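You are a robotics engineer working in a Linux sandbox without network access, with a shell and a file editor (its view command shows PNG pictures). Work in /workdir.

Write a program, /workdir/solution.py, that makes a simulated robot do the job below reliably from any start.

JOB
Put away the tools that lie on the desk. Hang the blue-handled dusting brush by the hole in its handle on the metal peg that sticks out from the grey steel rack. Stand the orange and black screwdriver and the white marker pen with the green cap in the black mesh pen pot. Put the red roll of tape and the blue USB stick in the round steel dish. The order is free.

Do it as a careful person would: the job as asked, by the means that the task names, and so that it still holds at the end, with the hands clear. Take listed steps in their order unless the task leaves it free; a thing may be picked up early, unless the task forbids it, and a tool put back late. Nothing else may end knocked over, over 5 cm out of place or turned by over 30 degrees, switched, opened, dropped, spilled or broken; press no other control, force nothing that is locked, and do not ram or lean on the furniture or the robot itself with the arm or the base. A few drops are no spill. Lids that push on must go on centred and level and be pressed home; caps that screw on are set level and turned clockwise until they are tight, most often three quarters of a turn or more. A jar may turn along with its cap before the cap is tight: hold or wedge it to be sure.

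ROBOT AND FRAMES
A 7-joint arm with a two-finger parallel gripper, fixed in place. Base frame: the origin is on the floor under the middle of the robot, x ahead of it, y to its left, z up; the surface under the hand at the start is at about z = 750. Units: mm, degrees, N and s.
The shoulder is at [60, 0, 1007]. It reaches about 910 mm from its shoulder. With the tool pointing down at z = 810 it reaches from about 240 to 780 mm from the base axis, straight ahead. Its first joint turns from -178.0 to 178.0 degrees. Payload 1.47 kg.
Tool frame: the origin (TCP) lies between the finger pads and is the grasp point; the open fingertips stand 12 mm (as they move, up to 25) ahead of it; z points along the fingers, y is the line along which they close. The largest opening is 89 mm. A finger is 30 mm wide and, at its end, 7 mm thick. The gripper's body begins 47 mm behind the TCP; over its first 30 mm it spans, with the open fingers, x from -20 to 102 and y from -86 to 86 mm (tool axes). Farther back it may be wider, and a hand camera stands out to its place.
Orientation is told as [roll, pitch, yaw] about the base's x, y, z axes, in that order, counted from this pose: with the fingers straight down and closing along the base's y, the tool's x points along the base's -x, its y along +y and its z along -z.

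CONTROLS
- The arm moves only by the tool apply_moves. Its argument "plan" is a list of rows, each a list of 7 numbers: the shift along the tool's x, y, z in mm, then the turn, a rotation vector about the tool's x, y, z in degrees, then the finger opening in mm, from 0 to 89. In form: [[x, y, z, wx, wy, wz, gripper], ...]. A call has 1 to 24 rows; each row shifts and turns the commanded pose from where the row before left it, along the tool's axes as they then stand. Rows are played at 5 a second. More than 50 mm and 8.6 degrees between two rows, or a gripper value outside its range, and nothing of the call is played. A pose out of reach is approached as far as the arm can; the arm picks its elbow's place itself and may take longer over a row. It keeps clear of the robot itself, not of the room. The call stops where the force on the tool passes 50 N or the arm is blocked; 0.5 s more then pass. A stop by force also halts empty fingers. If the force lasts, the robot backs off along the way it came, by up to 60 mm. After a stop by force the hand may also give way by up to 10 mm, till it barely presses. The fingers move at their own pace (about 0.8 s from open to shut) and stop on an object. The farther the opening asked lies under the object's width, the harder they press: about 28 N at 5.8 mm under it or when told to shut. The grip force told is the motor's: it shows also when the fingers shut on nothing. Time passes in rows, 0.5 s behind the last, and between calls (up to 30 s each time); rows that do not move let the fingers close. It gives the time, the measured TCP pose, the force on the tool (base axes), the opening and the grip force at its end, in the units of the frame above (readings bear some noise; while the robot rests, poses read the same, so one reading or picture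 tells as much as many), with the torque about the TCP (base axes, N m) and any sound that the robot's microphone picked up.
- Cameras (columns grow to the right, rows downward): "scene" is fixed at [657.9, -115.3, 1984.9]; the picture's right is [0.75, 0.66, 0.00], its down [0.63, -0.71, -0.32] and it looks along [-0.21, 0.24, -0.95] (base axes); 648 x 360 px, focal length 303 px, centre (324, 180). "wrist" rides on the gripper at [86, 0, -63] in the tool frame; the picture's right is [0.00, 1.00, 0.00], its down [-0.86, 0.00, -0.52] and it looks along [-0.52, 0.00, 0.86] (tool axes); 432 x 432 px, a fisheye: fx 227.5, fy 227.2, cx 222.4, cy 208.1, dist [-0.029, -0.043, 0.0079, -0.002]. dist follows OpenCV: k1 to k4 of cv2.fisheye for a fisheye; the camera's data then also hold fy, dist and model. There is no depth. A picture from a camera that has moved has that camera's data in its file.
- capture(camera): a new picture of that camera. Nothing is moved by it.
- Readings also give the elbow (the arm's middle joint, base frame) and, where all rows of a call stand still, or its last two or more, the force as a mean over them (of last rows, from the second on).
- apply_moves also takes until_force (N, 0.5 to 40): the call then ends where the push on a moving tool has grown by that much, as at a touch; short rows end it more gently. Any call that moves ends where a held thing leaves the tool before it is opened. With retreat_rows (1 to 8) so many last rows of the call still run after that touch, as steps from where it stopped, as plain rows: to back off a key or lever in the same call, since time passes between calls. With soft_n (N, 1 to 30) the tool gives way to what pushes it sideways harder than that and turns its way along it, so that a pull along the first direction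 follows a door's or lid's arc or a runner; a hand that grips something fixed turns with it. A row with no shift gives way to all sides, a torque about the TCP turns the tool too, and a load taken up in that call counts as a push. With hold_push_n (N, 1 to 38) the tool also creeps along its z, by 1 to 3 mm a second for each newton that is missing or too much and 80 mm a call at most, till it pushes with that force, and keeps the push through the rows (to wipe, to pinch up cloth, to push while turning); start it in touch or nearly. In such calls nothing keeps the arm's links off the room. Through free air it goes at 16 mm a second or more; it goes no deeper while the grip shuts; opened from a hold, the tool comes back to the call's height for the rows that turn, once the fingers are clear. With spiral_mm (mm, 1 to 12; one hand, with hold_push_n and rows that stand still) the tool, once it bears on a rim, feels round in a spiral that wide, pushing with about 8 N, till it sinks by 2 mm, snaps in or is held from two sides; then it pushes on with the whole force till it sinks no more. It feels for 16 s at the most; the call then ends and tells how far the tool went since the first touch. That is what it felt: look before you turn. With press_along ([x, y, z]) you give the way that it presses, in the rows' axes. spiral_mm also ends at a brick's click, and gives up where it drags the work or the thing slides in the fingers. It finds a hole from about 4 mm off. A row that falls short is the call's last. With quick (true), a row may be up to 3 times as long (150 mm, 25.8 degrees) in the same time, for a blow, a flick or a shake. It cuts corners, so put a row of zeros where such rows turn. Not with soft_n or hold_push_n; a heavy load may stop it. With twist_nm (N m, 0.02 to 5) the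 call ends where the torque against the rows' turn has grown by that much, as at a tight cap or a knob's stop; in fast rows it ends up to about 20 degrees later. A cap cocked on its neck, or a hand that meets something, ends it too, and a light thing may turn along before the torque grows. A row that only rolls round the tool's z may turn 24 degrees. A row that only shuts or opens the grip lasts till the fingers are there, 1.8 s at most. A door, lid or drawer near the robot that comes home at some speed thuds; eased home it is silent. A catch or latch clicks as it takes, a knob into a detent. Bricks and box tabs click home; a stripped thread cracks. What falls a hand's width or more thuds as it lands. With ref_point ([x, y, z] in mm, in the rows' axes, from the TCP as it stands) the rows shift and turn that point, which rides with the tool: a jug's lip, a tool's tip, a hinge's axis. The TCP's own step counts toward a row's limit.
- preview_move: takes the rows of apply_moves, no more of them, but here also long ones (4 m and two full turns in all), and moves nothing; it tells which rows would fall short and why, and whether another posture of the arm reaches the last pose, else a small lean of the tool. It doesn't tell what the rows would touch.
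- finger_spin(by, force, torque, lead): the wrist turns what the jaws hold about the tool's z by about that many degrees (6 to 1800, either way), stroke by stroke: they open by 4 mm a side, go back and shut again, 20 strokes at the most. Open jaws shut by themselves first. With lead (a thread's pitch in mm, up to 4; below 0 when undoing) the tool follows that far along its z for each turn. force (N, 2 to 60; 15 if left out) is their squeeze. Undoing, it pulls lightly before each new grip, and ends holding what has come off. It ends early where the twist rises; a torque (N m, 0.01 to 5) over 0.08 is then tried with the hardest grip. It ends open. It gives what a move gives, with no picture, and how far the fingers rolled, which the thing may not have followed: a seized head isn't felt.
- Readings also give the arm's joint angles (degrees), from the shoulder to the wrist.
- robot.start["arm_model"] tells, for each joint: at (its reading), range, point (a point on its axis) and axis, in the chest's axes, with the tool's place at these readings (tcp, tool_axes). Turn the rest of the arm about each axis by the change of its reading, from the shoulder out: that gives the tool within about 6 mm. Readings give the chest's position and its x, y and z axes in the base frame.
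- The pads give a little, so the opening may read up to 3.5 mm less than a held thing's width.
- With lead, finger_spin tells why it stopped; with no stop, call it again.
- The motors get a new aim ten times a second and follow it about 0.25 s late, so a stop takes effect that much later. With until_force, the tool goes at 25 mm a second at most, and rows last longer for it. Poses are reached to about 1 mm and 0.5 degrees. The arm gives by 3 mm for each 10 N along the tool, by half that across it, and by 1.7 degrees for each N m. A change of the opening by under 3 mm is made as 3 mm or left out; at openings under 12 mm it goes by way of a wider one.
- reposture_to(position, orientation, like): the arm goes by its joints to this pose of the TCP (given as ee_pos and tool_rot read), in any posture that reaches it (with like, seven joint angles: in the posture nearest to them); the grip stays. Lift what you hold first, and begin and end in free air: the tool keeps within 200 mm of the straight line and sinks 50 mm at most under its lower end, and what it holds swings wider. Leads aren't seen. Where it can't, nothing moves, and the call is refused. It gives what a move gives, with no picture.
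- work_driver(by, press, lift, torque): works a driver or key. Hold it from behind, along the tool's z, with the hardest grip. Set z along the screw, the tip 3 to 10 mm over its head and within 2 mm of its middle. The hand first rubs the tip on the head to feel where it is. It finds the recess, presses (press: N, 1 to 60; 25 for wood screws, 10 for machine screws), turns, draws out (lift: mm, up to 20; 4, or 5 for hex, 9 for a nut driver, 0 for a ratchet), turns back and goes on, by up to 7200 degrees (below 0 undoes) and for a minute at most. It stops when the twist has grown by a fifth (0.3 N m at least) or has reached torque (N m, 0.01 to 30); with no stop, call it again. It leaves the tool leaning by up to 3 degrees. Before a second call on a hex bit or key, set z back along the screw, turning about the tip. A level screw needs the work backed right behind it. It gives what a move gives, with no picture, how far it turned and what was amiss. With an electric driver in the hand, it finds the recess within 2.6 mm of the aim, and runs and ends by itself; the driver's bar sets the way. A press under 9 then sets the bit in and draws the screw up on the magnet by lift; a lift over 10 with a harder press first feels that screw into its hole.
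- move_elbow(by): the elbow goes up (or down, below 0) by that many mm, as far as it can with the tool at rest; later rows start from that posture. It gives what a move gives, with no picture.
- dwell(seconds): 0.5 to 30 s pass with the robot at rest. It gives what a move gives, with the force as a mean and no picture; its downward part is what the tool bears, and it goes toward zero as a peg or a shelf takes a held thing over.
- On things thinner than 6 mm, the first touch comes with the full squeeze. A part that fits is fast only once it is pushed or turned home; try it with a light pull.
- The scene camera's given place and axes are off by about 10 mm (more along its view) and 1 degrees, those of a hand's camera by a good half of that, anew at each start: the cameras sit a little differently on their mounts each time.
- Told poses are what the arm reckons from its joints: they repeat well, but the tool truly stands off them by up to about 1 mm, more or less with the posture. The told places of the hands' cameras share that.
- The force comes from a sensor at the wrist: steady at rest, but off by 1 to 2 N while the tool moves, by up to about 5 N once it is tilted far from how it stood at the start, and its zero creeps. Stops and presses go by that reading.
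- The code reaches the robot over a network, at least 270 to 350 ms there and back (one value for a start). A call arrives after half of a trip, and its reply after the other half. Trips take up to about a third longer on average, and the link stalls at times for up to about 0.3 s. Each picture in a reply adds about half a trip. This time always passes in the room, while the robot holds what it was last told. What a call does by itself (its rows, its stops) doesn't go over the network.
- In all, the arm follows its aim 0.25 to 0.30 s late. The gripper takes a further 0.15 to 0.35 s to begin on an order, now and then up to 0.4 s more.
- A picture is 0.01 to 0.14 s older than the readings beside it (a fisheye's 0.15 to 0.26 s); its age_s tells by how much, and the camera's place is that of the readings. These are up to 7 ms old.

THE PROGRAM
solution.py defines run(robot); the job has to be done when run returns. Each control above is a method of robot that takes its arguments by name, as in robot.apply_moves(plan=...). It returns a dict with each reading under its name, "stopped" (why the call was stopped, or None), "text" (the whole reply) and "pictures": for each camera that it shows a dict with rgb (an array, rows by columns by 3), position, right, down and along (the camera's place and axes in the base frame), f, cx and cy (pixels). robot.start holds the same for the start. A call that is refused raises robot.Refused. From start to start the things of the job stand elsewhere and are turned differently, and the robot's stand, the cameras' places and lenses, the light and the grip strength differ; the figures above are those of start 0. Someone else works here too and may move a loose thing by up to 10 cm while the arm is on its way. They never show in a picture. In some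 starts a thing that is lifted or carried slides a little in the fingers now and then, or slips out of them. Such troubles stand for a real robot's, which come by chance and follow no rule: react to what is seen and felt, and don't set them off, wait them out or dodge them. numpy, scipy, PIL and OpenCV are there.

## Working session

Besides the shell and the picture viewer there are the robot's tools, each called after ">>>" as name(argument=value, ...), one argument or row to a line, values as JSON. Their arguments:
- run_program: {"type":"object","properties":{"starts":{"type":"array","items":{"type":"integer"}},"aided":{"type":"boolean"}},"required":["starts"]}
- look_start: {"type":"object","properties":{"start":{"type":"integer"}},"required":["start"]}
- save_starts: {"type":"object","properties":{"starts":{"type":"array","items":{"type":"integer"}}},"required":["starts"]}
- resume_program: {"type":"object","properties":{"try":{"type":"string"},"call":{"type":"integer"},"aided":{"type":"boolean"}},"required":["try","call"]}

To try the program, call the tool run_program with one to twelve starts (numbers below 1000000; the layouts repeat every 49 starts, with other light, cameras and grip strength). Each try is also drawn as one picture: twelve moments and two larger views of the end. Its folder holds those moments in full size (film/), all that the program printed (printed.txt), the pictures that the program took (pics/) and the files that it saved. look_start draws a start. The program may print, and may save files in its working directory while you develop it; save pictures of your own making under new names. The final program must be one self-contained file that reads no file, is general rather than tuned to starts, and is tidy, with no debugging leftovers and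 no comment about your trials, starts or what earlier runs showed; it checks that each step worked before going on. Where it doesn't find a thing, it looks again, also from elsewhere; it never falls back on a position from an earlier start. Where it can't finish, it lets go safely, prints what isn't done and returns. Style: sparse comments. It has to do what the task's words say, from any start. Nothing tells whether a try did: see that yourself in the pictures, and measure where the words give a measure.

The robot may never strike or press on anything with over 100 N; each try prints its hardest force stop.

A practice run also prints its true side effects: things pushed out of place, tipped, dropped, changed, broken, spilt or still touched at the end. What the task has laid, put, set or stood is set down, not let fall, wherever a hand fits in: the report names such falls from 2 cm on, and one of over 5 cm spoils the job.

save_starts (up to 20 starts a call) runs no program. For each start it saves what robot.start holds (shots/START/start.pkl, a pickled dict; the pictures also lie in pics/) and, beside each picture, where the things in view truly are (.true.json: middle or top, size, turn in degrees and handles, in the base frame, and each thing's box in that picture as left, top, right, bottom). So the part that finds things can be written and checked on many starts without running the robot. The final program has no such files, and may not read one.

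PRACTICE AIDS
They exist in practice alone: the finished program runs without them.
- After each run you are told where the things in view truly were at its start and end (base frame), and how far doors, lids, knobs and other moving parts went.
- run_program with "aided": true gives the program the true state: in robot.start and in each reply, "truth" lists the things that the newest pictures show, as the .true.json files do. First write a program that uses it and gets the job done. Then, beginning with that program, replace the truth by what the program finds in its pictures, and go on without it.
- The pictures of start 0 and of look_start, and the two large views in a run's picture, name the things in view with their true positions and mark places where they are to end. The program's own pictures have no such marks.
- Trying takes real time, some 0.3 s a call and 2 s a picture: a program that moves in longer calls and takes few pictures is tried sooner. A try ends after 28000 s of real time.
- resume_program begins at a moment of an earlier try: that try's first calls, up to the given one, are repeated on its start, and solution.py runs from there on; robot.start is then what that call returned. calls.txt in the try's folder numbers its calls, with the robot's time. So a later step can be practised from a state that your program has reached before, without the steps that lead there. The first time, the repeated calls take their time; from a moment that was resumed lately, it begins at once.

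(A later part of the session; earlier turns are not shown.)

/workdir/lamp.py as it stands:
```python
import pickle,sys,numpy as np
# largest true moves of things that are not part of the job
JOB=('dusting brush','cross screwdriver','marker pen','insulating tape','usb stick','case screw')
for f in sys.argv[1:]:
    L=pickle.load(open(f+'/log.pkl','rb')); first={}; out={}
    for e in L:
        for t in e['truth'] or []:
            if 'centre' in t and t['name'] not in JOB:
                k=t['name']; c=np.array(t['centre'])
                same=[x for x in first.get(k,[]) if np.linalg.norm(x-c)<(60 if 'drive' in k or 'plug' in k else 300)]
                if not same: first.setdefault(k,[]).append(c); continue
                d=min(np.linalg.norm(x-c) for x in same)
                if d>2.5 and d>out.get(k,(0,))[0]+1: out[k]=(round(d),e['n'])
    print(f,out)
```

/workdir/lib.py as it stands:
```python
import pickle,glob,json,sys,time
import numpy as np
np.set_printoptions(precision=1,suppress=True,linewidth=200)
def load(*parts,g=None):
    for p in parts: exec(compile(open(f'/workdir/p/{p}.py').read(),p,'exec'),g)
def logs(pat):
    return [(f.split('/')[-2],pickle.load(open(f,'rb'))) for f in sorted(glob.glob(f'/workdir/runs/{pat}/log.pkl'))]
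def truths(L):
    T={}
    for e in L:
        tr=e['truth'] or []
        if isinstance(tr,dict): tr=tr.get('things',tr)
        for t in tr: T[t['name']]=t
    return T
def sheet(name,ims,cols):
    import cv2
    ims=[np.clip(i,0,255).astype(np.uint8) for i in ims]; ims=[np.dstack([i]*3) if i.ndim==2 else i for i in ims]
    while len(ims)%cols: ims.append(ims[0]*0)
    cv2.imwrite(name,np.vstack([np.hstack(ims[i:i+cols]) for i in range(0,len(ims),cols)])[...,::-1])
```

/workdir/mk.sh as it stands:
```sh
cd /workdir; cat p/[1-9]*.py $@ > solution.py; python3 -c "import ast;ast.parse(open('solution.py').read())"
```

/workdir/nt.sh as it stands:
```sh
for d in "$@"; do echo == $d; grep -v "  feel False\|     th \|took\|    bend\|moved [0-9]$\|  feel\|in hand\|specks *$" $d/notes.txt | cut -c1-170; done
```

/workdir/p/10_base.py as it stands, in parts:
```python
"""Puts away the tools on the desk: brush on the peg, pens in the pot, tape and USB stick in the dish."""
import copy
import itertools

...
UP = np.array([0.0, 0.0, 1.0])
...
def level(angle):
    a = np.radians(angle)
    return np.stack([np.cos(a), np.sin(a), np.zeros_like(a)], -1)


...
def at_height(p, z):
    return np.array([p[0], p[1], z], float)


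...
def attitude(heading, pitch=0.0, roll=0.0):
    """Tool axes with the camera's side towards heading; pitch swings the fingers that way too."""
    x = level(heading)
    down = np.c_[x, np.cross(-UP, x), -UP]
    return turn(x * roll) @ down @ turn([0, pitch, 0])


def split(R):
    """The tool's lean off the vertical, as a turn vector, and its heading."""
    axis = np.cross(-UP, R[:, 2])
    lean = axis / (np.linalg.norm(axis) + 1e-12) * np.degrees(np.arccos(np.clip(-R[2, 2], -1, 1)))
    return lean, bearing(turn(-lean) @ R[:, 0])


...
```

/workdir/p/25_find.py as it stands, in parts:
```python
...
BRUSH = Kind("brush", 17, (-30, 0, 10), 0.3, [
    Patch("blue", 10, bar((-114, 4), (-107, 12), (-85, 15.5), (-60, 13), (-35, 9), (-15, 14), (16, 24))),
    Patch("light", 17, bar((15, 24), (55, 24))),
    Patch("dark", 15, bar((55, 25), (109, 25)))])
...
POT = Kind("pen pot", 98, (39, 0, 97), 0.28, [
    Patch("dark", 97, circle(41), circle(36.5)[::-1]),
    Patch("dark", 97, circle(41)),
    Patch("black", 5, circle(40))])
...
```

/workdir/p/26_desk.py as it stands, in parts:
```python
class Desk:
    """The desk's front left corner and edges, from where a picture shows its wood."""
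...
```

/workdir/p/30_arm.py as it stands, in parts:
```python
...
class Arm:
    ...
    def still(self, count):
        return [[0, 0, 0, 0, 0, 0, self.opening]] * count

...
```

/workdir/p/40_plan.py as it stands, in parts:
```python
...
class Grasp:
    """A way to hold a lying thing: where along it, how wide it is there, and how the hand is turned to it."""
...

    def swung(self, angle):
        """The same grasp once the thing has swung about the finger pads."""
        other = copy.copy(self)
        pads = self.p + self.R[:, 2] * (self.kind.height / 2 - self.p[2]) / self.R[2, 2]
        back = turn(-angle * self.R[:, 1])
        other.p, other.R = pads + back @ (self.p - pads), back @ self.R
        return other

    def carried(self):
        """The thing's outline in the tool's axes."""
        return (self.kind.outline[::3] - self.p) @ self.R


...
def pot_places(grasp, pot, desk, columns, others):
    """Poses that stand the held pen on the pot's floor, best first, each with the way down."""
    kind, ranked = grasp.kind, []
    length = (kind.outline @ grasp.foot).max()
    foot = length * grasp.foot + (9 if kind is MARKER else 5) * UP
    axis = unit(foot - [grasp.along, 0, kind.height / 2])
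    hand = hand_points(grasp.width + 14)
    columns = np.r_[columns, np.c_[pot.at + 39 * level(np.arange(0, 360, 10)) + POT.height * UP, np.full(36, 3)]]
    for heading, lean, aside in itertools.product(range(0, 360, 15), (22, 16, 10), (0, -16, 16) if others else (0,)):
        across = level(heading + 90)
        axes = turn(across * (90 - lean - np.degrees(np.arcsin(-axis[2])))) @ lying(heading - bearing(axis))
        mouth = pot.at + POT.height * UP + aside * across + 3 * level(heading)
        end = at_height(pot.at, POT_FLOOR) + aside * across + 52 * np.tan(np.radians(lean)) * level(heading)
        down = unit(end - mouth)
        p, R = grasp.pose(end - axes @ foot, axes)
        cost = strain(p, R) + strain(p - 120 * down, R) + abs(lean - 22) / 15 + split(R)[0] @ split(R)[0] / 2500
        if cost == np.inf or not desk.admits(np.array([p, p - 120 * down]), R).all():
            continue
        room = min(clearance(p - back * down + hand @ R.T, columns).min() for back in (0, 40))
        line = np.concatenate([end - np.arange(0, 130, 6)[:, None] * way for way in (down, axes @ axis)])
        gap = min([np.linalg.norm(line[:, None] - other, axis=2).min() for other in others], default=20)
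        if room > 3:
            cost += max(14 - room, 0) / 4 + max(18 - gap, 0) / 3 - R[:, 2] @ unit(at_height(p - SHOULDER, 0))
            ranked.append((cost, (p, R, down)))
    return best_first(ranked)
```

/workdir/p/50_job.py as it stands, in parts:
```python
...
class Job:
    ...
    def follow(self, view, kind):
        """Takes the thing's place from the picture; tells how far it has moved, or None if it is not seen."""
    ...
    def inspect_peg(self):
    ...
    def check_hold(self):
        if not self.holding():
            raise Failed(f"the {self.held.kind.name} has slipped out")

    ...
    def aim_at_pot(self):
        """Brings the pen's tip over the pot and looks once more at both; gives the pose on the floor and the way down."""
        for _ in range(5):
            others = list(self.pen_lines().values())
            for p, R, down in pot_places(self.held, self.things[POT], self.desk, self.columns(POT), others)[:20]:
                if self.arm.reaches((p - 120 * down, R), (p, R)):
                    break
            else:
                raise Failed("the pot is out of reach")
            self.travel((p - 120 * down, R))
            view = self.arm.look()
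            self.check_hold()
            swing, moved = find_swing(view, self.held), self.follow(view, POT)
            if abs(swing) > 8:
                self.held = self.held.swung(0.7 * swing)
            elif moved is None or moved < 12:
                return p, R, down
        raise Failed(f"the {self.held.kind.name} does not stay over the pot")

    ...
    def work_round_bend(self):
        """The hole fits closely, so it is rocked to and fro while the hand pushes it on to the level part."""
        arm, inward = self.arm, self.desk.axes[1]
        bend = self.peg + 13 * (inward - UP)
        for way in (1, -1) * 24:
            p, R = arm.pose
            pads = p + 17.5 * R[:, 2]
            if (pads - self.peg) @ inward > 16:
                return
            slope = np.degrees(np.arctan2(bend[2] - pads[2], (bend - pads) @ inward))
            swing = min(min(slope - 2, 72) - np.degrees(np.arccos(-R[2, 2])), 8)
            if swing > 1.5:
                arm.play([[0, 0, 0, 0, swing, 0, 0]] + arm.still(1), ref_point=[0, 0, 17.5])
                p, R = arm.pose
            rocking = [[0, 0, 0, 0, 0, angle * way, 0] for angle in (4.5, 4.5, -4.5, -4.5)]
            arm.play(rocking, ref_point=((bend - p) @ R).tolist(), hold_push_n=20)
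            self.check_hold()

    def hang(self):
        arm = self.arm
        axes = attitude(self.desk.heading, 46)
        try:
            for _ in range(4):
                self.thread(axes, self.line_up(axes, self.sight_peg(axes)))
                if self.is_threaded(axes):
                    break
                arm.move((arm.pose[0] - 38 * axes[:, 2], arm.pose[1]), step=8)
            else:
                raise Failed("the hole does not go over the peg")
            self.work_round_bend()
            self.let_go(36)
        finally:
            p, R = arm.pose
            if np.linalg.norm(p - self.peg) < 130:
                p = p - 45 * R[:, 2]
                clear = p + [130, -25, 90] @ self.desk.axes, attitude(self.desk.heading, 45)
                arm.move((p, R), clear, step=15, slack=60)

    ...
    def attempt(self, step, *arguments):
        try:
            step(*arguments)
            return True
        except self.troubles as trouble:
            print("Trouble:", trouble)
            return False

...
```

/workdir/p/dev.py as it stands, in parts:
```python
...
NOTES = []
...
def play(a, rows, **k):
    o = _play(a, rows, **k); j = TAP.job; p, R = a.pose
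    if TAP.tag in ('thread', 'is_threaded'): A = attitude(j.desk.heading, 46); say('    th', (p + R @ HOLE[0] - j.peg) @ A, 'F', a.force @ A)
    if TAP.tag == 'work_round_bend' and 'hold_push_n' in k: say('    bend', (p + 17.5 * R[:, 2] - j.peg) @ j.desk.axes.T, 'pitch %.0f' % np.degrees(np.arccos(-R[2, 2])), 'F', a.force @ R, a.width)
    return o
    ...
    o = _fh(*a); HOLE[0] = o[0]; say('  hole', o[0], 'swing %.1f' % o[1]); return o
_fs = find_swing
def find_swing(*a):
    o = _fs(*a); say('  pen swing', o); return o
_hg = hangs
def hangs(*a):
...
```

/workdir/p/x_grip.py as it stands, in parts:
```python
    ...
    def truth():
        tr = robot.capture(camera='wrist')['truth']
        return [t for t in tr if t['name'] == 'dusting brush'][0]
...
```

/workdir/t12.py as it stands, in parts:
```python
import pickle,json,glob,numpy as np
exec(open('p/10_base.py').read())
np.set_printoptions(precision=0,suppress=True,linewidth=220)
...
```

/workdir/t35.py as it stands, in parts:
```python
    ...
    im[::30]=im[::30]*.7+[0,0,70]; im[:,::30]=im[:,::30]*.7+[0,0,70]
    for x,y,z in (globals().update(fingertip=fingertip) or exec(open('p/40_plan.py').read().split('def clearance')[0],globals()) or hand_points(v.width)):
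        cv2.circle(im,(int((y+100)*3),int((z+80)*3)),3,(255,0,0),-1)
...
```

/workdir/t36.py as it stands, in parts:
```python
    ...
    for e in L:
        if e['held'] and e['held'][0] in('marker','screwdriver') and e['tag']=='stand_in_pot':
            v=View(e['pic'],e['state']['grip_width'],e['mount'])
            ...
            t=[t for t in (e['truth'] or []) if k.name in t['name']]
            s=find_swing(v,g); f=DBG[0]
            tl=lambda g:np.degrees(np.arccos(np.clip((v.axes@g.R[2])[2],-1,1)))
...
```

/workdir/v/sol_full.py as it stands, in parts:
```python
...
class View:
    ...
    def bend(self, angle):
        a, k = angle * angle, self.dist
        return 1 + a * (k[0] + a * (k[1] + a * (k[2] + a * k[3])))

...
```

```bash
cd /workdir && python3 lamp.py runs/029*; cat > nt2.sh <<'E'
for d in "$@"; do echo == $d; grep "!!\|unwound\|hole \|pen swing [-1-9]\|hangs False\|SHIFT\|stopped" $d/notes.txt | cut -c1-200; grep -c "bend" $d/notes.txt; grep "bend" $d/notes.txt | tail -1; done
E
chmod +x nt2.sh; ./nt2.sh runs/029*; ./nt.sh runs/029_start1 | sed -n 12,32p
```

```text
runs/029_start1 {}
runs/029_start11 {}
runs/029_start12 {'pen pot': (11, 234)}
runs/029_start19 {}
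runs/029_start7 {}
runs/029_start9 {'pen pot': (6, 241)}
== runs/029_start1
[92]   hole [62.2  0.2 10.9] swing 0.7
[96]   hole [62.1  0.2 10.6] swing 0.9
[113]   hole [62.1  0.2 10.3] swing 1.2
[147]    stopped: stopped in row 3: the arm was blocked (forearm on the robot's body); the commanded pose is now the measured one
[148]    stopped: stopped in row 1: the arm was blocked (arm near the robot's body); the commanded pose is now the measured one
[149]    stopped: stopped in row 2: the arm was blocked (arm near the robot's body); the commanded pose is now the measured one
[150]    stopped: stopped in row 4: the arm was blocked (forearm on the robot's body); the commanded pose is now the measured one
[151]    stopped: stopped in row 1: the arm was blocked (forearm on the robot's body); the commanded pose is now the measured one
[152]    stopped: stopped in row 4: the arm was blocked (forearm on the robot's body); the commanded pose is now the measured one
[154]    stopped: stopped in row 1: the arm was blocked (forearm on the robot's body); the commanded pose is now the measured one
[154] !! FAILED in hang stopped in row 1: the arm was blocked (forearm on the robot's body); the commanded pose is now the measured one [ 301.4  414.9 1063. ] [ -1. -40.  61. 162.  -4. -32.  38.]
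[188]    stopped: stopped in row 23: the held thing left the tool; the commanded pose is now the measured one
[190] !! FAILED in aim_at_pot the marker has slipped out [ 631.2  151.  1002.4] [ -1.  14.   7. 100.  34.  58.  94.]
24
[152]     bend [ -0.9  20.2 -78.8] pitch 74 F [ 2.7 -2.6 -0. ] 25.3
== runs/029_start11
[90]   hole [62.8 -0.4 10.3] swing 0.3
[94]   hole [62.7 -0.3  9.9] swing 0.5
[112]   hole [62.7 -0.2  9.8] swing 0.6
[199]   pen swing -7.0
19
[146]     bend [  0.3  17.4 -79.9] pitch 72 F [ 4.   1.1 -7.9] 25.3
== runs/029_start12
[90]   hole [63.2  0.1 10.3] swing 0.5
[94]   hole [63.3  0.3  9.9] swing 0.6
[112]   hole [63.3  0.2  9.9] swing 0.7
[136]    stopped: stopped in row 2: the arm was blocked (arm near the robot's body); the commanded pose is now the measured one
[139]    stopped: stopped in row 2: the arm was blocked (arm near the robot's body); the commanded pose is now the measured one
[164] !! FAILED in take the marker is not between the fingers [ 401.  -607.   781.4] [-56.  44.  -3.  96.  66.  12. -77.]
[222]   pen swing -11.0
21
[148]     bend [ -0.5  24.6 -79.6] pitch 73 F [ 4.1  0.2 -3.3] 25.3
== runs/029_start19
[91]   hole [62.7  0.2 11.5] swing -0.0
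[95]   hole [62.7  0.2 11.5] swing 0.0
[112]   hole [62.2  0.2  7.7] swing 2.6
[112] !! not threaded
[119]   hole [62.4  0.1  7.5] swing 2.6
[123]   hole [62.3  0.1  7.5] swing 2.7
[140]   hole [62.3  0.1  7.8] swing 2.5
[176]    stopped: stopped in row 3: the arm was blocked (arm near the robot's body); the commanded pose is now the measured one
[177]    stopped: stopped in row 2: the arm was blocked (arm near the robot's body); the commanded pose is now the measured one
[178]    stopped: stopped in row 1: the arm was blocked (arm near the robot's body); the commanded pose is now the measured one
[179]    stopped: stopped in row 1: the arm was blocked (arm near the robot's body); the commanded pose is now the measured one
[180]    stopped: stopped in row 1: the arm was blocked (arm near the robot's body); the commanded pose is now the measured one
[181]    stopped: stopped in row 1: the arm was blocked (arm near the robot's body); the commanded pose is now the measured one
[182]    stopped: stopped in row 1: the arm was blocked (arm near the robot's body); the commanded pose is now the measured one
[183]    stopped: stopped in row 1: the arm was blocked (arm near the robot's body); the commanded pose is now the measured one
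[184]    stopped: stopped in row 1: the arm was blocked (arm near the robot's body); the commanded pose is now the measured one
[185]    stopped: stopped in row 1: the arm was blocked (arm near the robot's body); the commanded pose is now the measured one
[186]    stopped: stopped in row 1: the arm was blocked (arm near the robot's body); the commanded pose is now the measured one
[187]    stopped: stopped in row 1: the arm was blocked (arm near the robot's body); the commanded pose is now the measured one
[188]    stopped: stopped in row 1: the arm was blocked (arm near the robot's body); the commanded pose is now the measured one
[189]    stopped: stopped in row 1: the arm was blocked (arm near the robot's body); the commanded pose is now the measured one
[190]    stopped: stopped in row 1: the arm was blocked (arm near the robot's body); the commanded pose is now the measured one
[191]    stopped: stopped in row 1: the arm was blocked (arm near the robot's body); the commanded pose is now the measured one
[192]    stopped: stopped in row 1: the arm was blocked (arm near the robot's body); the commanded pose is now the measured one
[193]    stopped: stopped in row 1: the arm was blocked (arm near the robot's body); the commanded pose is now the measured one
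[194]    stopped: stopped in row 1: the arm was blocked (arm near the robot's body); the commanded pose is now the measured one
[195]    stopped: stopped in row 1: the arm was blocked (arm near the robot's body); the commanded pose is now the measured one
[196]    stopped: stopped in row 1: the arm was blocked (arm near the robot's body); the commanded pose is now the measured one
[197]    stopped: stopped in row 1: the arm was blocked (arm near the robot's body); the commanded pose is now the measured one
[198]    stopped: stopped in row 1: the arm was blocked (arm near the robot's body); the commanded pose is now the measured one
[199]    stopped: stopped in row 1: the arm was blocked (arm near the robot's body); the commanded pose is now the measured one
[200]    stopped: stopped in row 1: the arm was blocked (arm near the robot's body); the commanded pose is now the measured one
[201]    stopped: stopped in row 1: the arm was blocked (arm near the robot's body); the commanded pose is now the measured one
[202]    stopped: stopped in row 1: the arm was blocked (arm near the robot's body); the commanded pose is now the measured one
48
[202]     bend [  2.9  16.  -79.2] pitch 72 F [ 1.7 -1.  -0.4] 25.2
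== runs/029_start7
[92]   hole [62.1 -0.3  5.8] swing 4.0
[96]   hole [62.  -0.3  5.6] swing 4.1
[113]   hole [62.  -0.2  5.6] swing 4.1
[152] unwound [14. -7.  2. 88.  0. 79. -0.]
[167]    stopped: stopped in row 3: the held thing left the tool; the commanded pose is now the measured one
[167] !! FAILED in check_on stopped in row 3: the held thing left the tool; the commanded pose is now the measured one [569.2  43.9 910.4] [-25.  -2.  27. 141. -47.  10.  57.]
[233]   pen swing -12.0
19
[146]     bend [ -0.4  16.5 -79.4] pitch 73 F [ 5.5  1.7 -9. ] 25.2
== runs/029_start9
[47] !! FAILED in take the USB stick is not between the fingers [531.  267.7 779.2] [ 48.  34. -18. 104.   0.  51. 126.]
[112]   hole [61.7 -0.4 10.8] swing 0.9
[116]   hole [61.6 -0.3 10.8] swing 1.1
[133]   hole [61.5 -0.3 10.2] swing 1.6
[228]   pen swing -9.0
22
[169]     bend [  0.3  26.2 -80.8] pitch 72 F [ 2.9  0.7 -5.9] 25.2
[92]   end score 8.3
[92] peg [ 1.1  0.  -1.2]
[92]   hole [62.2  0.2 10.9] swing 0.7
[96]   hole [62.1  0.2 10.6] swing 0.9
[113]   hole [62.1  0.2 10.3] swing 1.2
[147]    stopped: stopped in row 3: the arm was blocked (forearm on the robot's body); the commanded pose is now the measured one
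[148]    stopped: stopped in row 1: the arm was blocked (arm near the robot's body); the commanded pose is now the measured one
[149]    stopped: stopped in row 2: the arm was blocked (arm near the robot's body); the commanded pose is now the measured one
[150]    stopped: stopped in row 4: the arm was blocked (forearm on the robot's body); the commanded pose is now the measured one
[151]    stopped: stopped in row 1: the arm was blocked (forearm on the robot's body); the commanded pose is now the measured one
[152]    stopped: stopped in row 4: the arm was blocked (forearm on the robot's body); the commanded pose is now the measured one
[153] let go at [ -80.3  212.5 1063. ] wrist [ -80.  -42. 1136.] lean 74 J [ -1. -40.  61. 162.  -4. -32.  38.]
[154]    stopped: stopped in row 1: the arm was blocked (forearm on the robot's body); the commanded pose is now the measured one
[154] !! FAILED in hang stopped in row 1: the arm was blocked (forearm on the robot's body); the commanded pose is now the measured one [ 301.4  414.9 1063. ] [ -1. -40. 
[156] let go at [ -80.3  212.5 1063. ] wrist [ -80.  -42. 1136.] lean 74 J [ -1. -40.  61. 162.  -4. -32.  38.]
[172]   hangs True
[173] grasp marker -54 lean [  0. -36.] yaw 0 open 38 bite 7.0 stretch 424 twist -16
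[188]    stopped: stopped in row 23: the held thing left the tool; the commanded pose is now the measured one
[190] !! FAILED in aim_at_pot the marker has slipped out [ 631.2  151.  1002.4] [ -1.  14.   7. 100.  34.  58.  94.]
[192] let go at [ 339.6  259.1 1002.4] wrist [ 410.  138. 1227.] lean 32 J [ -1.  14.   7. 100.  34.  58.  94.]
[208] inspect pen pot left ['screwdriver'] specks  {'marker': [30.0, -5.0, 125.0]}
```

```bash
cd /workdir && ls runs/029_start1/film runs/029_start19/film; sed -n 140,156p runs/029_start1/calls.txt | head -20; cat > t41.py <<'E'
from lib import *
import cv2
ims=[cv2.imread(f)[...,::-1] for f in sys.argv[1:]]
print([i.shape for i in ims])
sheet('v/a.png',[cv2.resize(i,(900,500),interpolation=cv2.INTER_CUBIC) for i in ims],2)
E
python3 t41.py runs/029_start1/film/07* runs/029_start1/film/08* runs/029_start19/film/08* runs/029_start19/film/09*; grep "bend\|let go" runs/029_start19/notes.txt | sed -n 3,32p | cut -c1-150
```

```text
runs/029_start1/film:
00_0s.png
01_35s.png
02_55s.png
03_84s.png
04_111s.png
05_140s.png
06_168s.png
07_208s.png
08_257s.png
09_319s.png
10_377s.png
11_452s.png

runs/029_start19/film:
00_0s.png
01_25s.png
02_58s.png
03_90s.png
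04_117s.png
05_147s.png
06_174s.png
07_217s.png
08_269s.png
09_333s.png
10_413s.png
11_505s.png
140 245.3 s apply_moves
141 246.9 s apply_moves
142 248.6 s apply_moves
143 250.2 s apply_moves
144 251.8 s apply_moves
145 253.5 s apply_moves
146 255.1 s apply_moves
147 256.4 s apply_moves
148 257.3 s apply_moves
149 258.5 s apply_moves
150 260.2 s apply_moves
151 261.1 s apply_moves
152 263.1 s apply_moves
153 264.7 s apply_moves
154 265.6 s apply_moves
155 266.8 s apply_moves
156 268.3 s apply_moves
[(400, 640, 3), (400, 640, 3), (400, 640, 3), (400, 640, 3)]
[144]     bend [ -0.6 -27.2 -59.9] pitch 44 F [-3.7 -1.  -9.1] 25.2
[146]     bend [ -0.2 -23.5 -62.9] pitch 47 F [ -3.7   0.3 -17.7] 25.2
[148]     bend [ -1.2 -20.6 -64.8] pitch 52 F [ -0.8   0.4 -17.6] 25.2
[150]     bend [  0.1 -18.6 -66.2] pitch 55 F [ -0.1   0.9 -18. ] 25.2
[152]     bend [ -1.7 -17.5 -67.2] pitch 57 F [ -0.   -0.3 -17.7] 25.2
[153]     bend [  0.4 -16.8 -67.8] pitch 57 F [ -0.5   2.1 -17.9] 25.2
[155]     bend [ -1.9 -15.4 -68.6] pitch 60 F [  1.6  -2.2 -18.5] 25.2
[156]     bend [  0.8 -14.3 -69.1] pitch 60 F [  1.2   4.1 -19.3] 25.2
[158]     bend [ -2.  -13.2 -70. ] pitch 62 F [  2.3  -2.  -16.4] 25.2
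[159]     bend [  0.8 -12.3 -70.3] pitch 62 F [  2.7   1.8 -17.6] 25.2
[161]     bend [ -2. -11. -71.] pitch 64 F [  2.7  -2.3 -17.6] 25.2
[163]     bend [  1.3  -9.4 -71.8] pitch 66 F [  4.3   1.8 -17. ] 25.2
[165]     bend [ -2.5  -7.8 -72.5] pitch 67 F [  4.1  -3.2 -17.1] 25.2
[167]     bend [  1.7  -5.9 -73.2] pitch 69 F [  6.2   1.6 -14.5] 25.2
[169]     bend [ -2.7  -3.7 -73.8] pitch 71 F [  6.2  -3.6 -16.2] 25.2
[170]     bend [  1.5  -2.3 -74.4] pitch 71 F [  6.    1.5 -16.2] 25.2
[171]     bend [ -2.   -0.5 -75.2] pitch 71 F [  5.2  -3.4 -17.5] 25.2
[172]     bend [  1.2   1.7 -76. ] pitch 71 F [  6.   1. -15.] 25.2
[173]     bend [ -1.9   4.3 -76.7] pitch 71 F [  5.   -3.3 -14.5] 25.2
[174]     bend [  0.6   8.1 -77.9] pitch 71 F [  6.7   0.1 -13.1] 25.2
[175]     bend [ -0.7  12.7 -78.9] pitch 71 F [  7.2  -1.8 -11.4] 25.2
[176]     bend [  2.7  14.7 -78.8] pitch 72 F [ 1.5 -1.3  0.2] 25.2
[177]     bend [  2.6  15.  -78.9] pitch 72 F [ 1.6 -1.7 -0.3] 25.2
[178]     bend [  2.7  15.  -78.9] pitch 72 F [ 1.4 -1.2  0.2] 25.2
[179]     bend [  2.7  15.  -78.9] pitch 72 F [ 1.4 -1.2  0.2] 25.2
[180]     bend [  2.7  15.  -78.9] pitch 72 F [ 1.4 -1.2  0.2] 25.2
[181]     bend [  2.7  15.  -78.9] pitch 72 F [ 1.4 -1.   0.4] 25.2
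[182]     bend [  2.7  15.  -78.9] pitch 72 F [ 1.5 -1.2  0.3] 25.2
[183]     bend [  2.7  15.  -78.9] pitch 72 F [ 1.5 -1.1  0.4] 25.2
[184]     bend [  2.8  15.3 -78.9] pitch 72 F [ 1.3 -0.6 -0.5] 25.2
```

View /workdir/v/a.png

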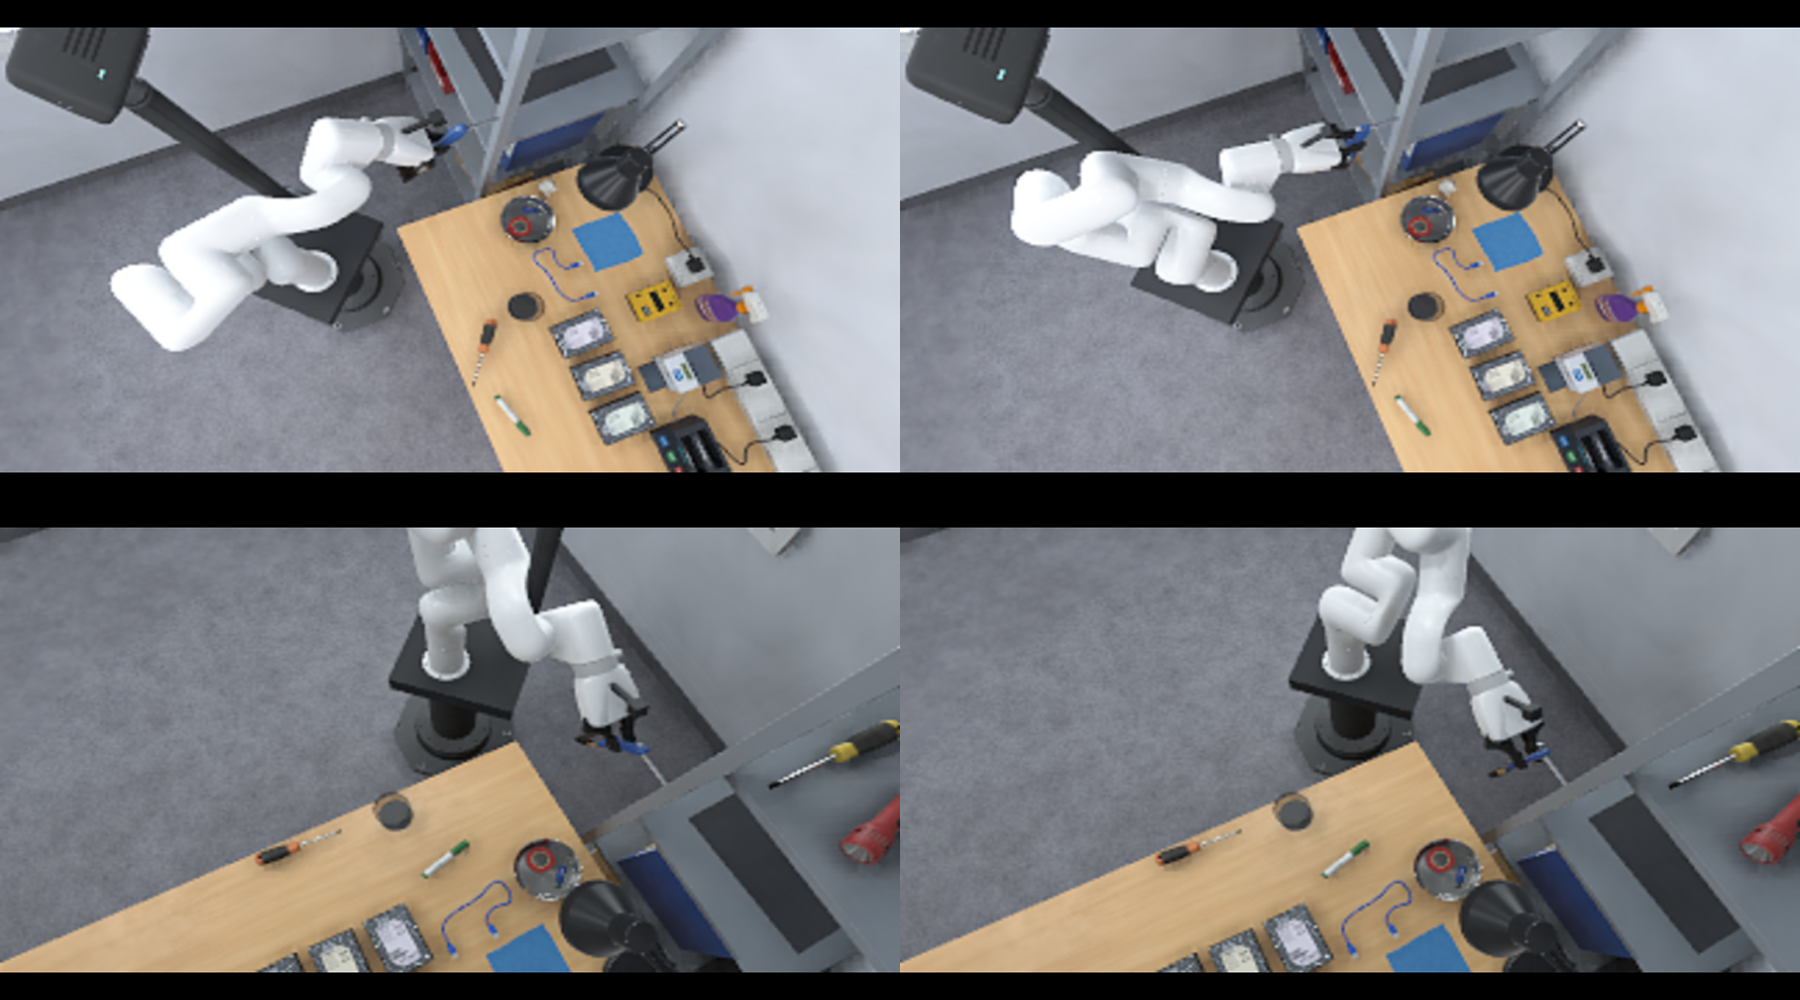

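```bash
cd /workdir && sed -i "s/e\['tag'\]=='stand_in_pot'/e['tag'] in('stand_in_pot','aim_at_pot') and e['held'][0] in sys.argv[2:]/; s/f=DBG\[0\]/f=np.zeros(61)/" t36.py && python3 t36.py '02[7-9]_*' screwdriver | cut -c1-200; grep -A12 "pen swing -11" runs/029_start12/notes.txt | cut -c1-160
```

```text
0 027_start19 252 screwdriver swing 0 arg -30 fit 0.00 at0 0.00 tilt true 64 model 64 -> 64 [2.  0.2 1. ] [2.  0.2 1. ]
1 027_start30 247 screwdriver swing 0 arg -30 fit 0.00 at0 0.00 tilt true 64 model 64 -> 64 [ 4.1  1.1 -0. ] [ 4.1  1.1 -0. ]
2 027_start4 242 screwdriver swing -4.0 arg -30 fit 0.00 at0 0.00 tilt true 65 model 64 -> 60 [ 3.  -0.2  1.8] [ 3.8 -0.2  5.5]
3 027_start5 213 screwdriver swing -7.0 arg -30 fit 0.00 at0 0.00 tilt true 64 model 64 -> 71 [ 3.1 -0.1  3.3] [ 6.9 -0.1 -1.2]
4 027_start6 241 screwdriver swing 0 arg -30 fit 0.00 at0 0.00 tilt true 65 model 64 -> 64 [ 1.2 -1.2  1.5] [ 1.2 -1.2  1.5]
5 027_start8 185 screwdriver swing 0 arg -30 fit 0.00 at0 0.00 tilt true 65 model 64 -> 64 [4.  0.  1.1] [4.  0.  1.1]
6 028_start1 258 screwdriver swing 0 arg -30 fit 0.00 at0 0.00 tilt true 76 model 76 -> 76 [2.9 0.1 2.3] [2.9 0.1 2.3]
7 028_start19 382 screwdriver swing 0 arg -30 fit 0.00 at0 0.00 tilt true 71 model 70 -> 70 [1.8 0.2 0.4] [1.8 0.2 0.4]
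8 028_start5 206 screwdriver swing -5.0 arg -30 fit 0.00 at0 0.00 tilt true 66 model 64 -> 69 [2.7 1.1 3.3] [5.3 1.1 0. ]
9 029_start1 225 screwdriver swing 0 arg -30 fit 0.00 at0 0.00 tilt true 64 model 64 -> 64 [2.4 0.3 2.2] [2.4 0.3 2.2]
10 029_start11 199 screwdriver swing -7.0 arg -30 fit 0.00 at0 0.00 tilt true 64 model 64 -> 71 [1.7 1.  2.6] [ 5.4  1.  -1.9]
11 029_start12 222 screwdriver swing -11.0 arg -30 fit 0.00 at0 0.00 tilt true 64 model 64 -> 75 [3.3 0.5 1.7] [ 8.3  0.5 -6.5]
12 029_start12 226 screwdriver swing 0 arg -30 fit 0.00 at0 0.00 tilt true 56 model 64 -> 64 [ 5.9 -0.2 -3.9] [ 5.9 -0.2 -3.9]
13 029_start19 257 screwdriver swing 0 arg -30 fit 0.00 at0 0.00 tilt true 64 model 64 -> 64 [2.4 0.7 0.5] [2.4 0.7 0.5]
14 029_start7 233 screwdriver swing -12.0 arg -30 fit 0.00 at0 0.00 tilt true 69 model 64 -> 76 [-0.4 -2.4  9.4] [ 5.2 -2.4  0.4]
15 029_start7 238 screwdriver swing 0 arg -30 fit 0.00 at0 0.00 tilt true 62 model 64 -> 64 [ 3.3 -3.4  2.8] [ 3.3 -3.4  2.8]
16 029_start9 228 screwdriver swing -9.0 arg -30 fit 0.00 at0 0.00 tilt true 65 model 64 -> 73 [ 0.9 -0.4  2.1] [ 5.8 -0.4 -3.7]
17 029_start9 233 screwdriver swing 0 arg -30 fit 0.00 at0 0.00 tilt true 58 model 64 -> 64 [ 3.6  0.3 -1.1] [ 3.6  0.3 -1.1]
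[222]   pen swing -11.0
[222]   follow pen pot 0.37 [-0.6 -1.8] 0 moved 2
[226]    in hand [ 5.3 -0.1 -5.1] tilt 56 vs 64 w 33.7
[226]   pen swing 0
[226]   follow pen pot 0.46 [-0.4 -1.6] 0 moved 0
[228]   feel True z 908.9 F [ 0.7 -0.7 -0.1]
[229] let go at [299.6 164.  908.9] wrist [ 206.  260. 1138.] lean 30 J [-24.  17.  -1. 108. -30.  70. -57.]
[234]   follow pen pot 0.47 [0.  0.9] 0 moved 13
[237]   follow pen pot 0.41 [1.8 2.3] 0 moved 2
[237] inspect pen pot left [] specks  {'marker': [30.0, 11.0, 125.0], 'screwdriver': [-46.0, -40.0, 184.0]}
[240]   follow pen pot 0.46 [0.2 0.9] 0 moved 2
[243]   follow pen pot 0.42 [1.5 1.7] 0 moved 2
[243] inspect pen pot left [] specks  {'marker': [31.0, 11.0, 124.0], 'screwdriver': [-47.0, -41.0, 183.0]}
```

View /workdir/v/a.png

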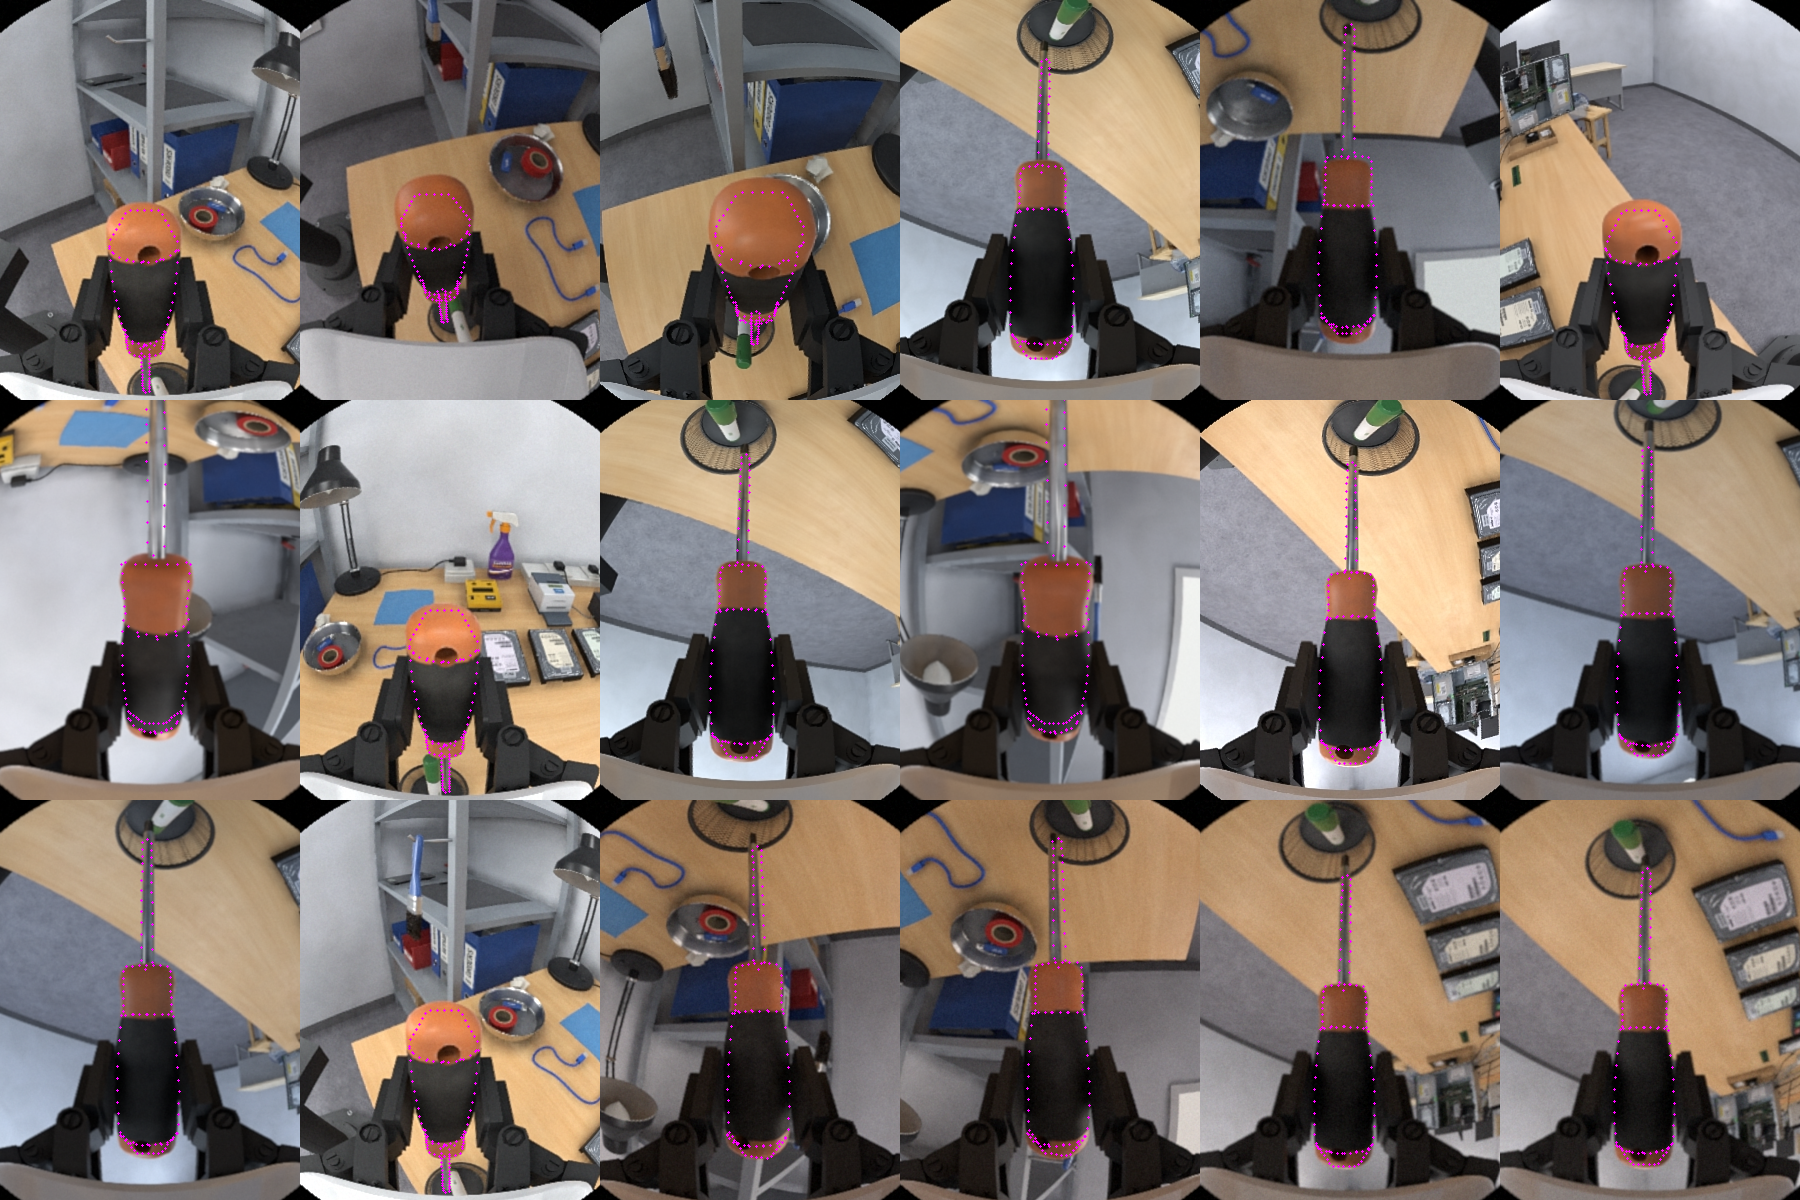

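```bash
cd /workdir && python3 - <<'E'
s=open('p/28_check.py').read()
s=s[:s.index('\n\ndef find_swing')]
open('p/28_check.py','w').write(s)
s=open('p/10_base.py').read().replace('import copy\n',''); open('p/10_base.py','w').write(s)
s=open('p/40_plan.py').read()
i=s.index('    def swung'); j=s.index('    def carried')
s=s[:i]+s[j:]
s=s.replace('''        mouth = pot.at + POT.height * UP + aside * across + 3 * level(heading)
''','''        # the tip enters beyond the middle, as a pen that sags in the fingers falls short
        mouth = pot.at + POT.height * UP + aside * across + 8 * level(heading)
''')
open('p/40_plan.py','w').write(s)
s=open('p/50_job.py').read()
s=s.replace('''            swing, moved = find_swing(view, self.held), self.follow(view, POT)
            if abs(swing) > 8:
                self.held = self.held.swung(0.7 * swing)
            elif moved is None or moved < 12:
''','''            moved = self.follow(view, POT)
            if moved is None or moved < 12:
''').replace("and looks once more at both;","and looks at that once more;")
i=s.index("            if (pads - self.peg) @ inward > 16"); j=s.index("    def hang(self)")
s=s[:i]+'''            if (pads - self.peg) @ inward > 12:
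                return
            slope = np.degrees(np.arctan2(bend[2] - pads[2], (bend - pads) @ inward)) - 2
            swing = min(min(slope, 57) - np.degrees(np.arccos(-R[2, 2])), 8)
            if swing > 1.5:
                arm.play([[0, 0, 0, 0, swing, 0, 0]] + arm.still(1), ref_point=[0, 0, 17.5])
                p, R = arm.pose
            push = attitude(self.desk.heading, min(slope, 78))[:, 2] @ R
            rocking = [[0, 0, 0, *(angle * way * push).tolist(), 0] for angle in (4.5, 4.5, -4.5, -4.5)]
            arm.play(rocking, ref_point=((bend - p) @ R).tolist(), hold_push_n=20, press_along=push.tolist())
            self.check_hold()

'''+s[j:]
open('p/50_job.py','w').write(s)
s=open('p/dev.py').read()
i=s.index('_fs = find_swing'); j=s.index('_hg = hangs')
s=s[:i]+s[j:]
s=s.replace("'F', a.force @ R, a.width)","'F', a.force @ R, np.round(a.state['joint angles']))")
open('p/dev.py','w').write(s)
E
cat > p/x_bend.py <<'E'

def _run(robot):
    job = Job(robot); TAP.job = job
    d = job.desk = Desk.__new__(Desk); p, R = job.arm.pose
    d.heading = 45 * round(split(R)[1] / 45); d.axes = np.array([level(d.heading - 90), level(d.heading), UP])
    job.peg = p + R @ [62.3, 0, 6]; d.corner = at_height(job.peg + [79, -207, 0] @ d.axes, 0)
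    job.held = Grasp(BRUSH, -40.5, 26, 11, 180, 0); job.arm.opening = 0
    job.sight_peg = job.line_up = job.thread = lambda *a: 0
    job.is_threaded = lambda *a: True
    job.attempt(job.hang)
    print(job.inspect_peg(), TAP.truth.get('dusting brush'))
    print('\n'.join(n for n in NOTES[::1]))
E
./mk.sh p/dev.py p/x_bend.py; grep " th " runs/029_start1/notes.txt | tail -4;  grep " th " runs/029_start12/notes.txt | tail -1; grep " th " runs/029_start19/notes.txt | tail -1
```

```text
[111]     th [-0.1 -0.2  4.7] F [-0.4 -0.2  0.2]
[114]     th [-0.  -0.3  3.6] F [-0.5 -3.5  0.2]
[115]     th [ 0.3 -0.9  4.2] F [-0.5  2.2  0.1]
[116]     th [-0.  -0.8  4.1] F [-0.6 -0.1  0.2]
[115]     th [0.4 0.5 5.3] F [-0.8  0.5  0.6]
[143]     th [ 0.2 -0.5  4.7] F [-0.5 -0.3 -0.4]
```

>>> resume_program(
  try="runs/029_start1",
  call=116,
  aided=true,
)

```text
start 1: the program ran to its end; ended at 268 s after 34 calls; force stops 0; side effects: none; picture: runs/030_start1/film.png
truly, at the start (base frame, mm): dusting brush middle [392.0, 111.0, 758.0], turned -66.0 degrees; rack peg top [332.0, 446.0, 1124.0], turned -45.0 degrees; cross screwdriver middle [576.0, -43.0, 765.0], turned -81.0 degrees; pen pot middle [624.0, 123.0, 799.0], turned -161.0 degrees; marker pen middle [715.0, -179.0, 759.0], turned -29.0 degrees; insulating tape middle [777.0, -102.0, 759.0], turned -88.0 degrees; steel parts dish middle [534.0, 371.0, 771.0], turned -45.0 degrees; usb stick middle [483.0, 236.0, 754.0], turned 90.0 degrees
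truly, at the end (base frame, mm): dusting brush middle [305.0, 419.0, 1021.0], turned -139.0 degrees; rack peg top [332.0, 446.0, 1124.0], turned -45.0 degrees; cross screwdriver middle [576.0, -43.0, 765.0], turned -81.0 degrees; pen pot middle [624.0, 123.0, 799.0], turned -161.0 degrees; marker pen middle [715.0, -179.0, 759.0], turned -29.0 degrees; insulating tape middle [524.0, 345.0, 773.0], turned -25.0 degrees; steel parts dish middle [534.0, 371.0, 771.0], turned -45.0 degrees; usb stick middle [536.0, 407.0, 770.0], turned 14.0 degrees
truly, parts that move: dock clone button slides from 0 (shut) to 2 (open) mm: -0 at the start, -0 to -0 on the way, -0 at the end; label print button slides from 0 (shut) to 2 (open) mm: -0 at the start, -0 to -0 on the way, -0 at the end; dock test button slides from 0 (shut) to 2 (open) mm: -0 at the start, -0 to -0 on the way, -0 at the end; cable test button slides from 0 (shut) to 2 (open) mm: -0 at the start, -0 to -0 on the way, -0 at the end
s': [[310.0, 424.0, 1085.0]]}
[1]     bend [ -0.4 -26.  -60.7] pitch 46 F [ -0.8   1.6 -11.3] [ 63. -36.   1. 148. -31.  27.  42.]
[3]     bend [  0.1 -23.2 -62.9] pitch 49 F [ -3.7   3.2 -17.6] [ 60. -36.   3. 150. -33.  23.  44.]
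[5]     bend [ -1.3 -20.9 -64.8] pitch 52 F [ -1.    2.2 -17.6] [ 56. -36.   6. 152. -37.  17.  49.]
[7]     bend [  0.1 -19.3 -66. ] pitch 55 F [ -0.7   3.9 -19.2] [ 51. -37.   9. 154. -41.  12.  52.]
[9]     bend [ -1.7 -17.8 -66.8] pitch 57 F [  0.1   0.7 -18.7] [ 48. -37.  12. 155. -42.   9.  55.]
[10]     bend [  0.7 -17.1 -67.4] pitch 57 F [  1.2   3.8 -17.1] [ 47. -37.  12. 154. -43.   9.  54.]
[11]     bend [ -1.7 -16.5 -67.8] pitch 56 F [  0.1   1.5 -17.7] [ 47. -36.  12. 154. -42.   8.  55.]
[12]     bend [  0.9 -15.7 -68.4] pitch 57 F [  0.7   4.9 -19.1] [ 46. -36.  12. 154. -43.   8.  54.]
[13]     bend [ -1.8 -15.  -68.8] pitch 57 F [  0.2   0.7 -18.2] [ 46. -36.  12. 154. -42.   8.  55.]
[14]     bend [  0.9 -14.3 -69.2] pitch 57 F [  1.5   4.1 -17.7] [ 46. -36.  13. 154. -42.   8.  54.]
[15]     bend [ -2.4 -13.4 -69.5] pitch 57 F [  0.9  -0.5 -17.9] [ 45. -36.  13. 154. -41.   7.  55.]
[16]     bend [  1.2 -12.4 -69.9] pitch 57 F [  1.2   5.  -18.5] [ 44. -36.  14. 154. -42.   8.  54.]
[17]     bend [ -2.4 -11.4 -70.3] pitch 57 F [ -0.1  -0.5 -19. ] [ 45. -35.  14. 154. -41.   6.  55.]
[18]     bend [  1.1 -10.1 -71. ] pitch 57 F [  2.1   6.2 -18. ] [ 44. -35.  14. 154. -42.   7.  54.]
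[19]     bend [ -2.3  -9.3 -71.5] pitch 57 F [  0.7  -0.4 -17.9] [ 44. -35.  14. 154. -41.   6.  54.]
[20]     bend [  1.2  -7.7 -71.8] pitch 57 F [  0.2   6.  -18.5] [ 43. -35.  15. 154. -42.   6.  53.]
[21]     bend [ -2.7  -6.4 -72.4] pitch 57 F [  0.4  -1.8 -17.2] [ 43. -34.  15. 154. -40.   6.  55.]
[22]     bend [  1.7  -4.7 -73.3] pitch 57 F [  0.8   6.3 -18.7] [ 41. -34.  16. 154. -42.   6.  53.]
[23]     bend [ -2.3  -3.  -73.6] pitch 57 F [  1.4   0.6 -16.1] [ 42. -34.  16. 154. -40.   5.  54.]
[24]     bend [  1.2  -0.3 -74.9] pitch 57 F [  0.9   6.2 -17.1] [ 40. -33.  17. 153. -42.   4.  54.]
[25]     bend [ -1.7   2.6 -75.7] pitch 57 F [  0.7  -0.8 -14.5] [ 39. -32.  18. 153. -41.   3.  55.]
[26]     bend [  0.3   6.7 -76.8] pitch 57 F [  2.3   2.6 -13.9] [ 37. -32.  19. 152. -42.   2.  55.]
[27]     bend [ -0.   12.8 -78.2] pitch 57 F [  3.3   1.7 -11.5] [ 34. -31.  21. 152. -42.   2.  56.]
[28] let go at [ -79.2  205.4 1068.9] wrist [ -80.  -18. 1212.] lean 57 J [ 34. -31.  21. 152. -42.   1.  56.]
[34]   hangs True
```

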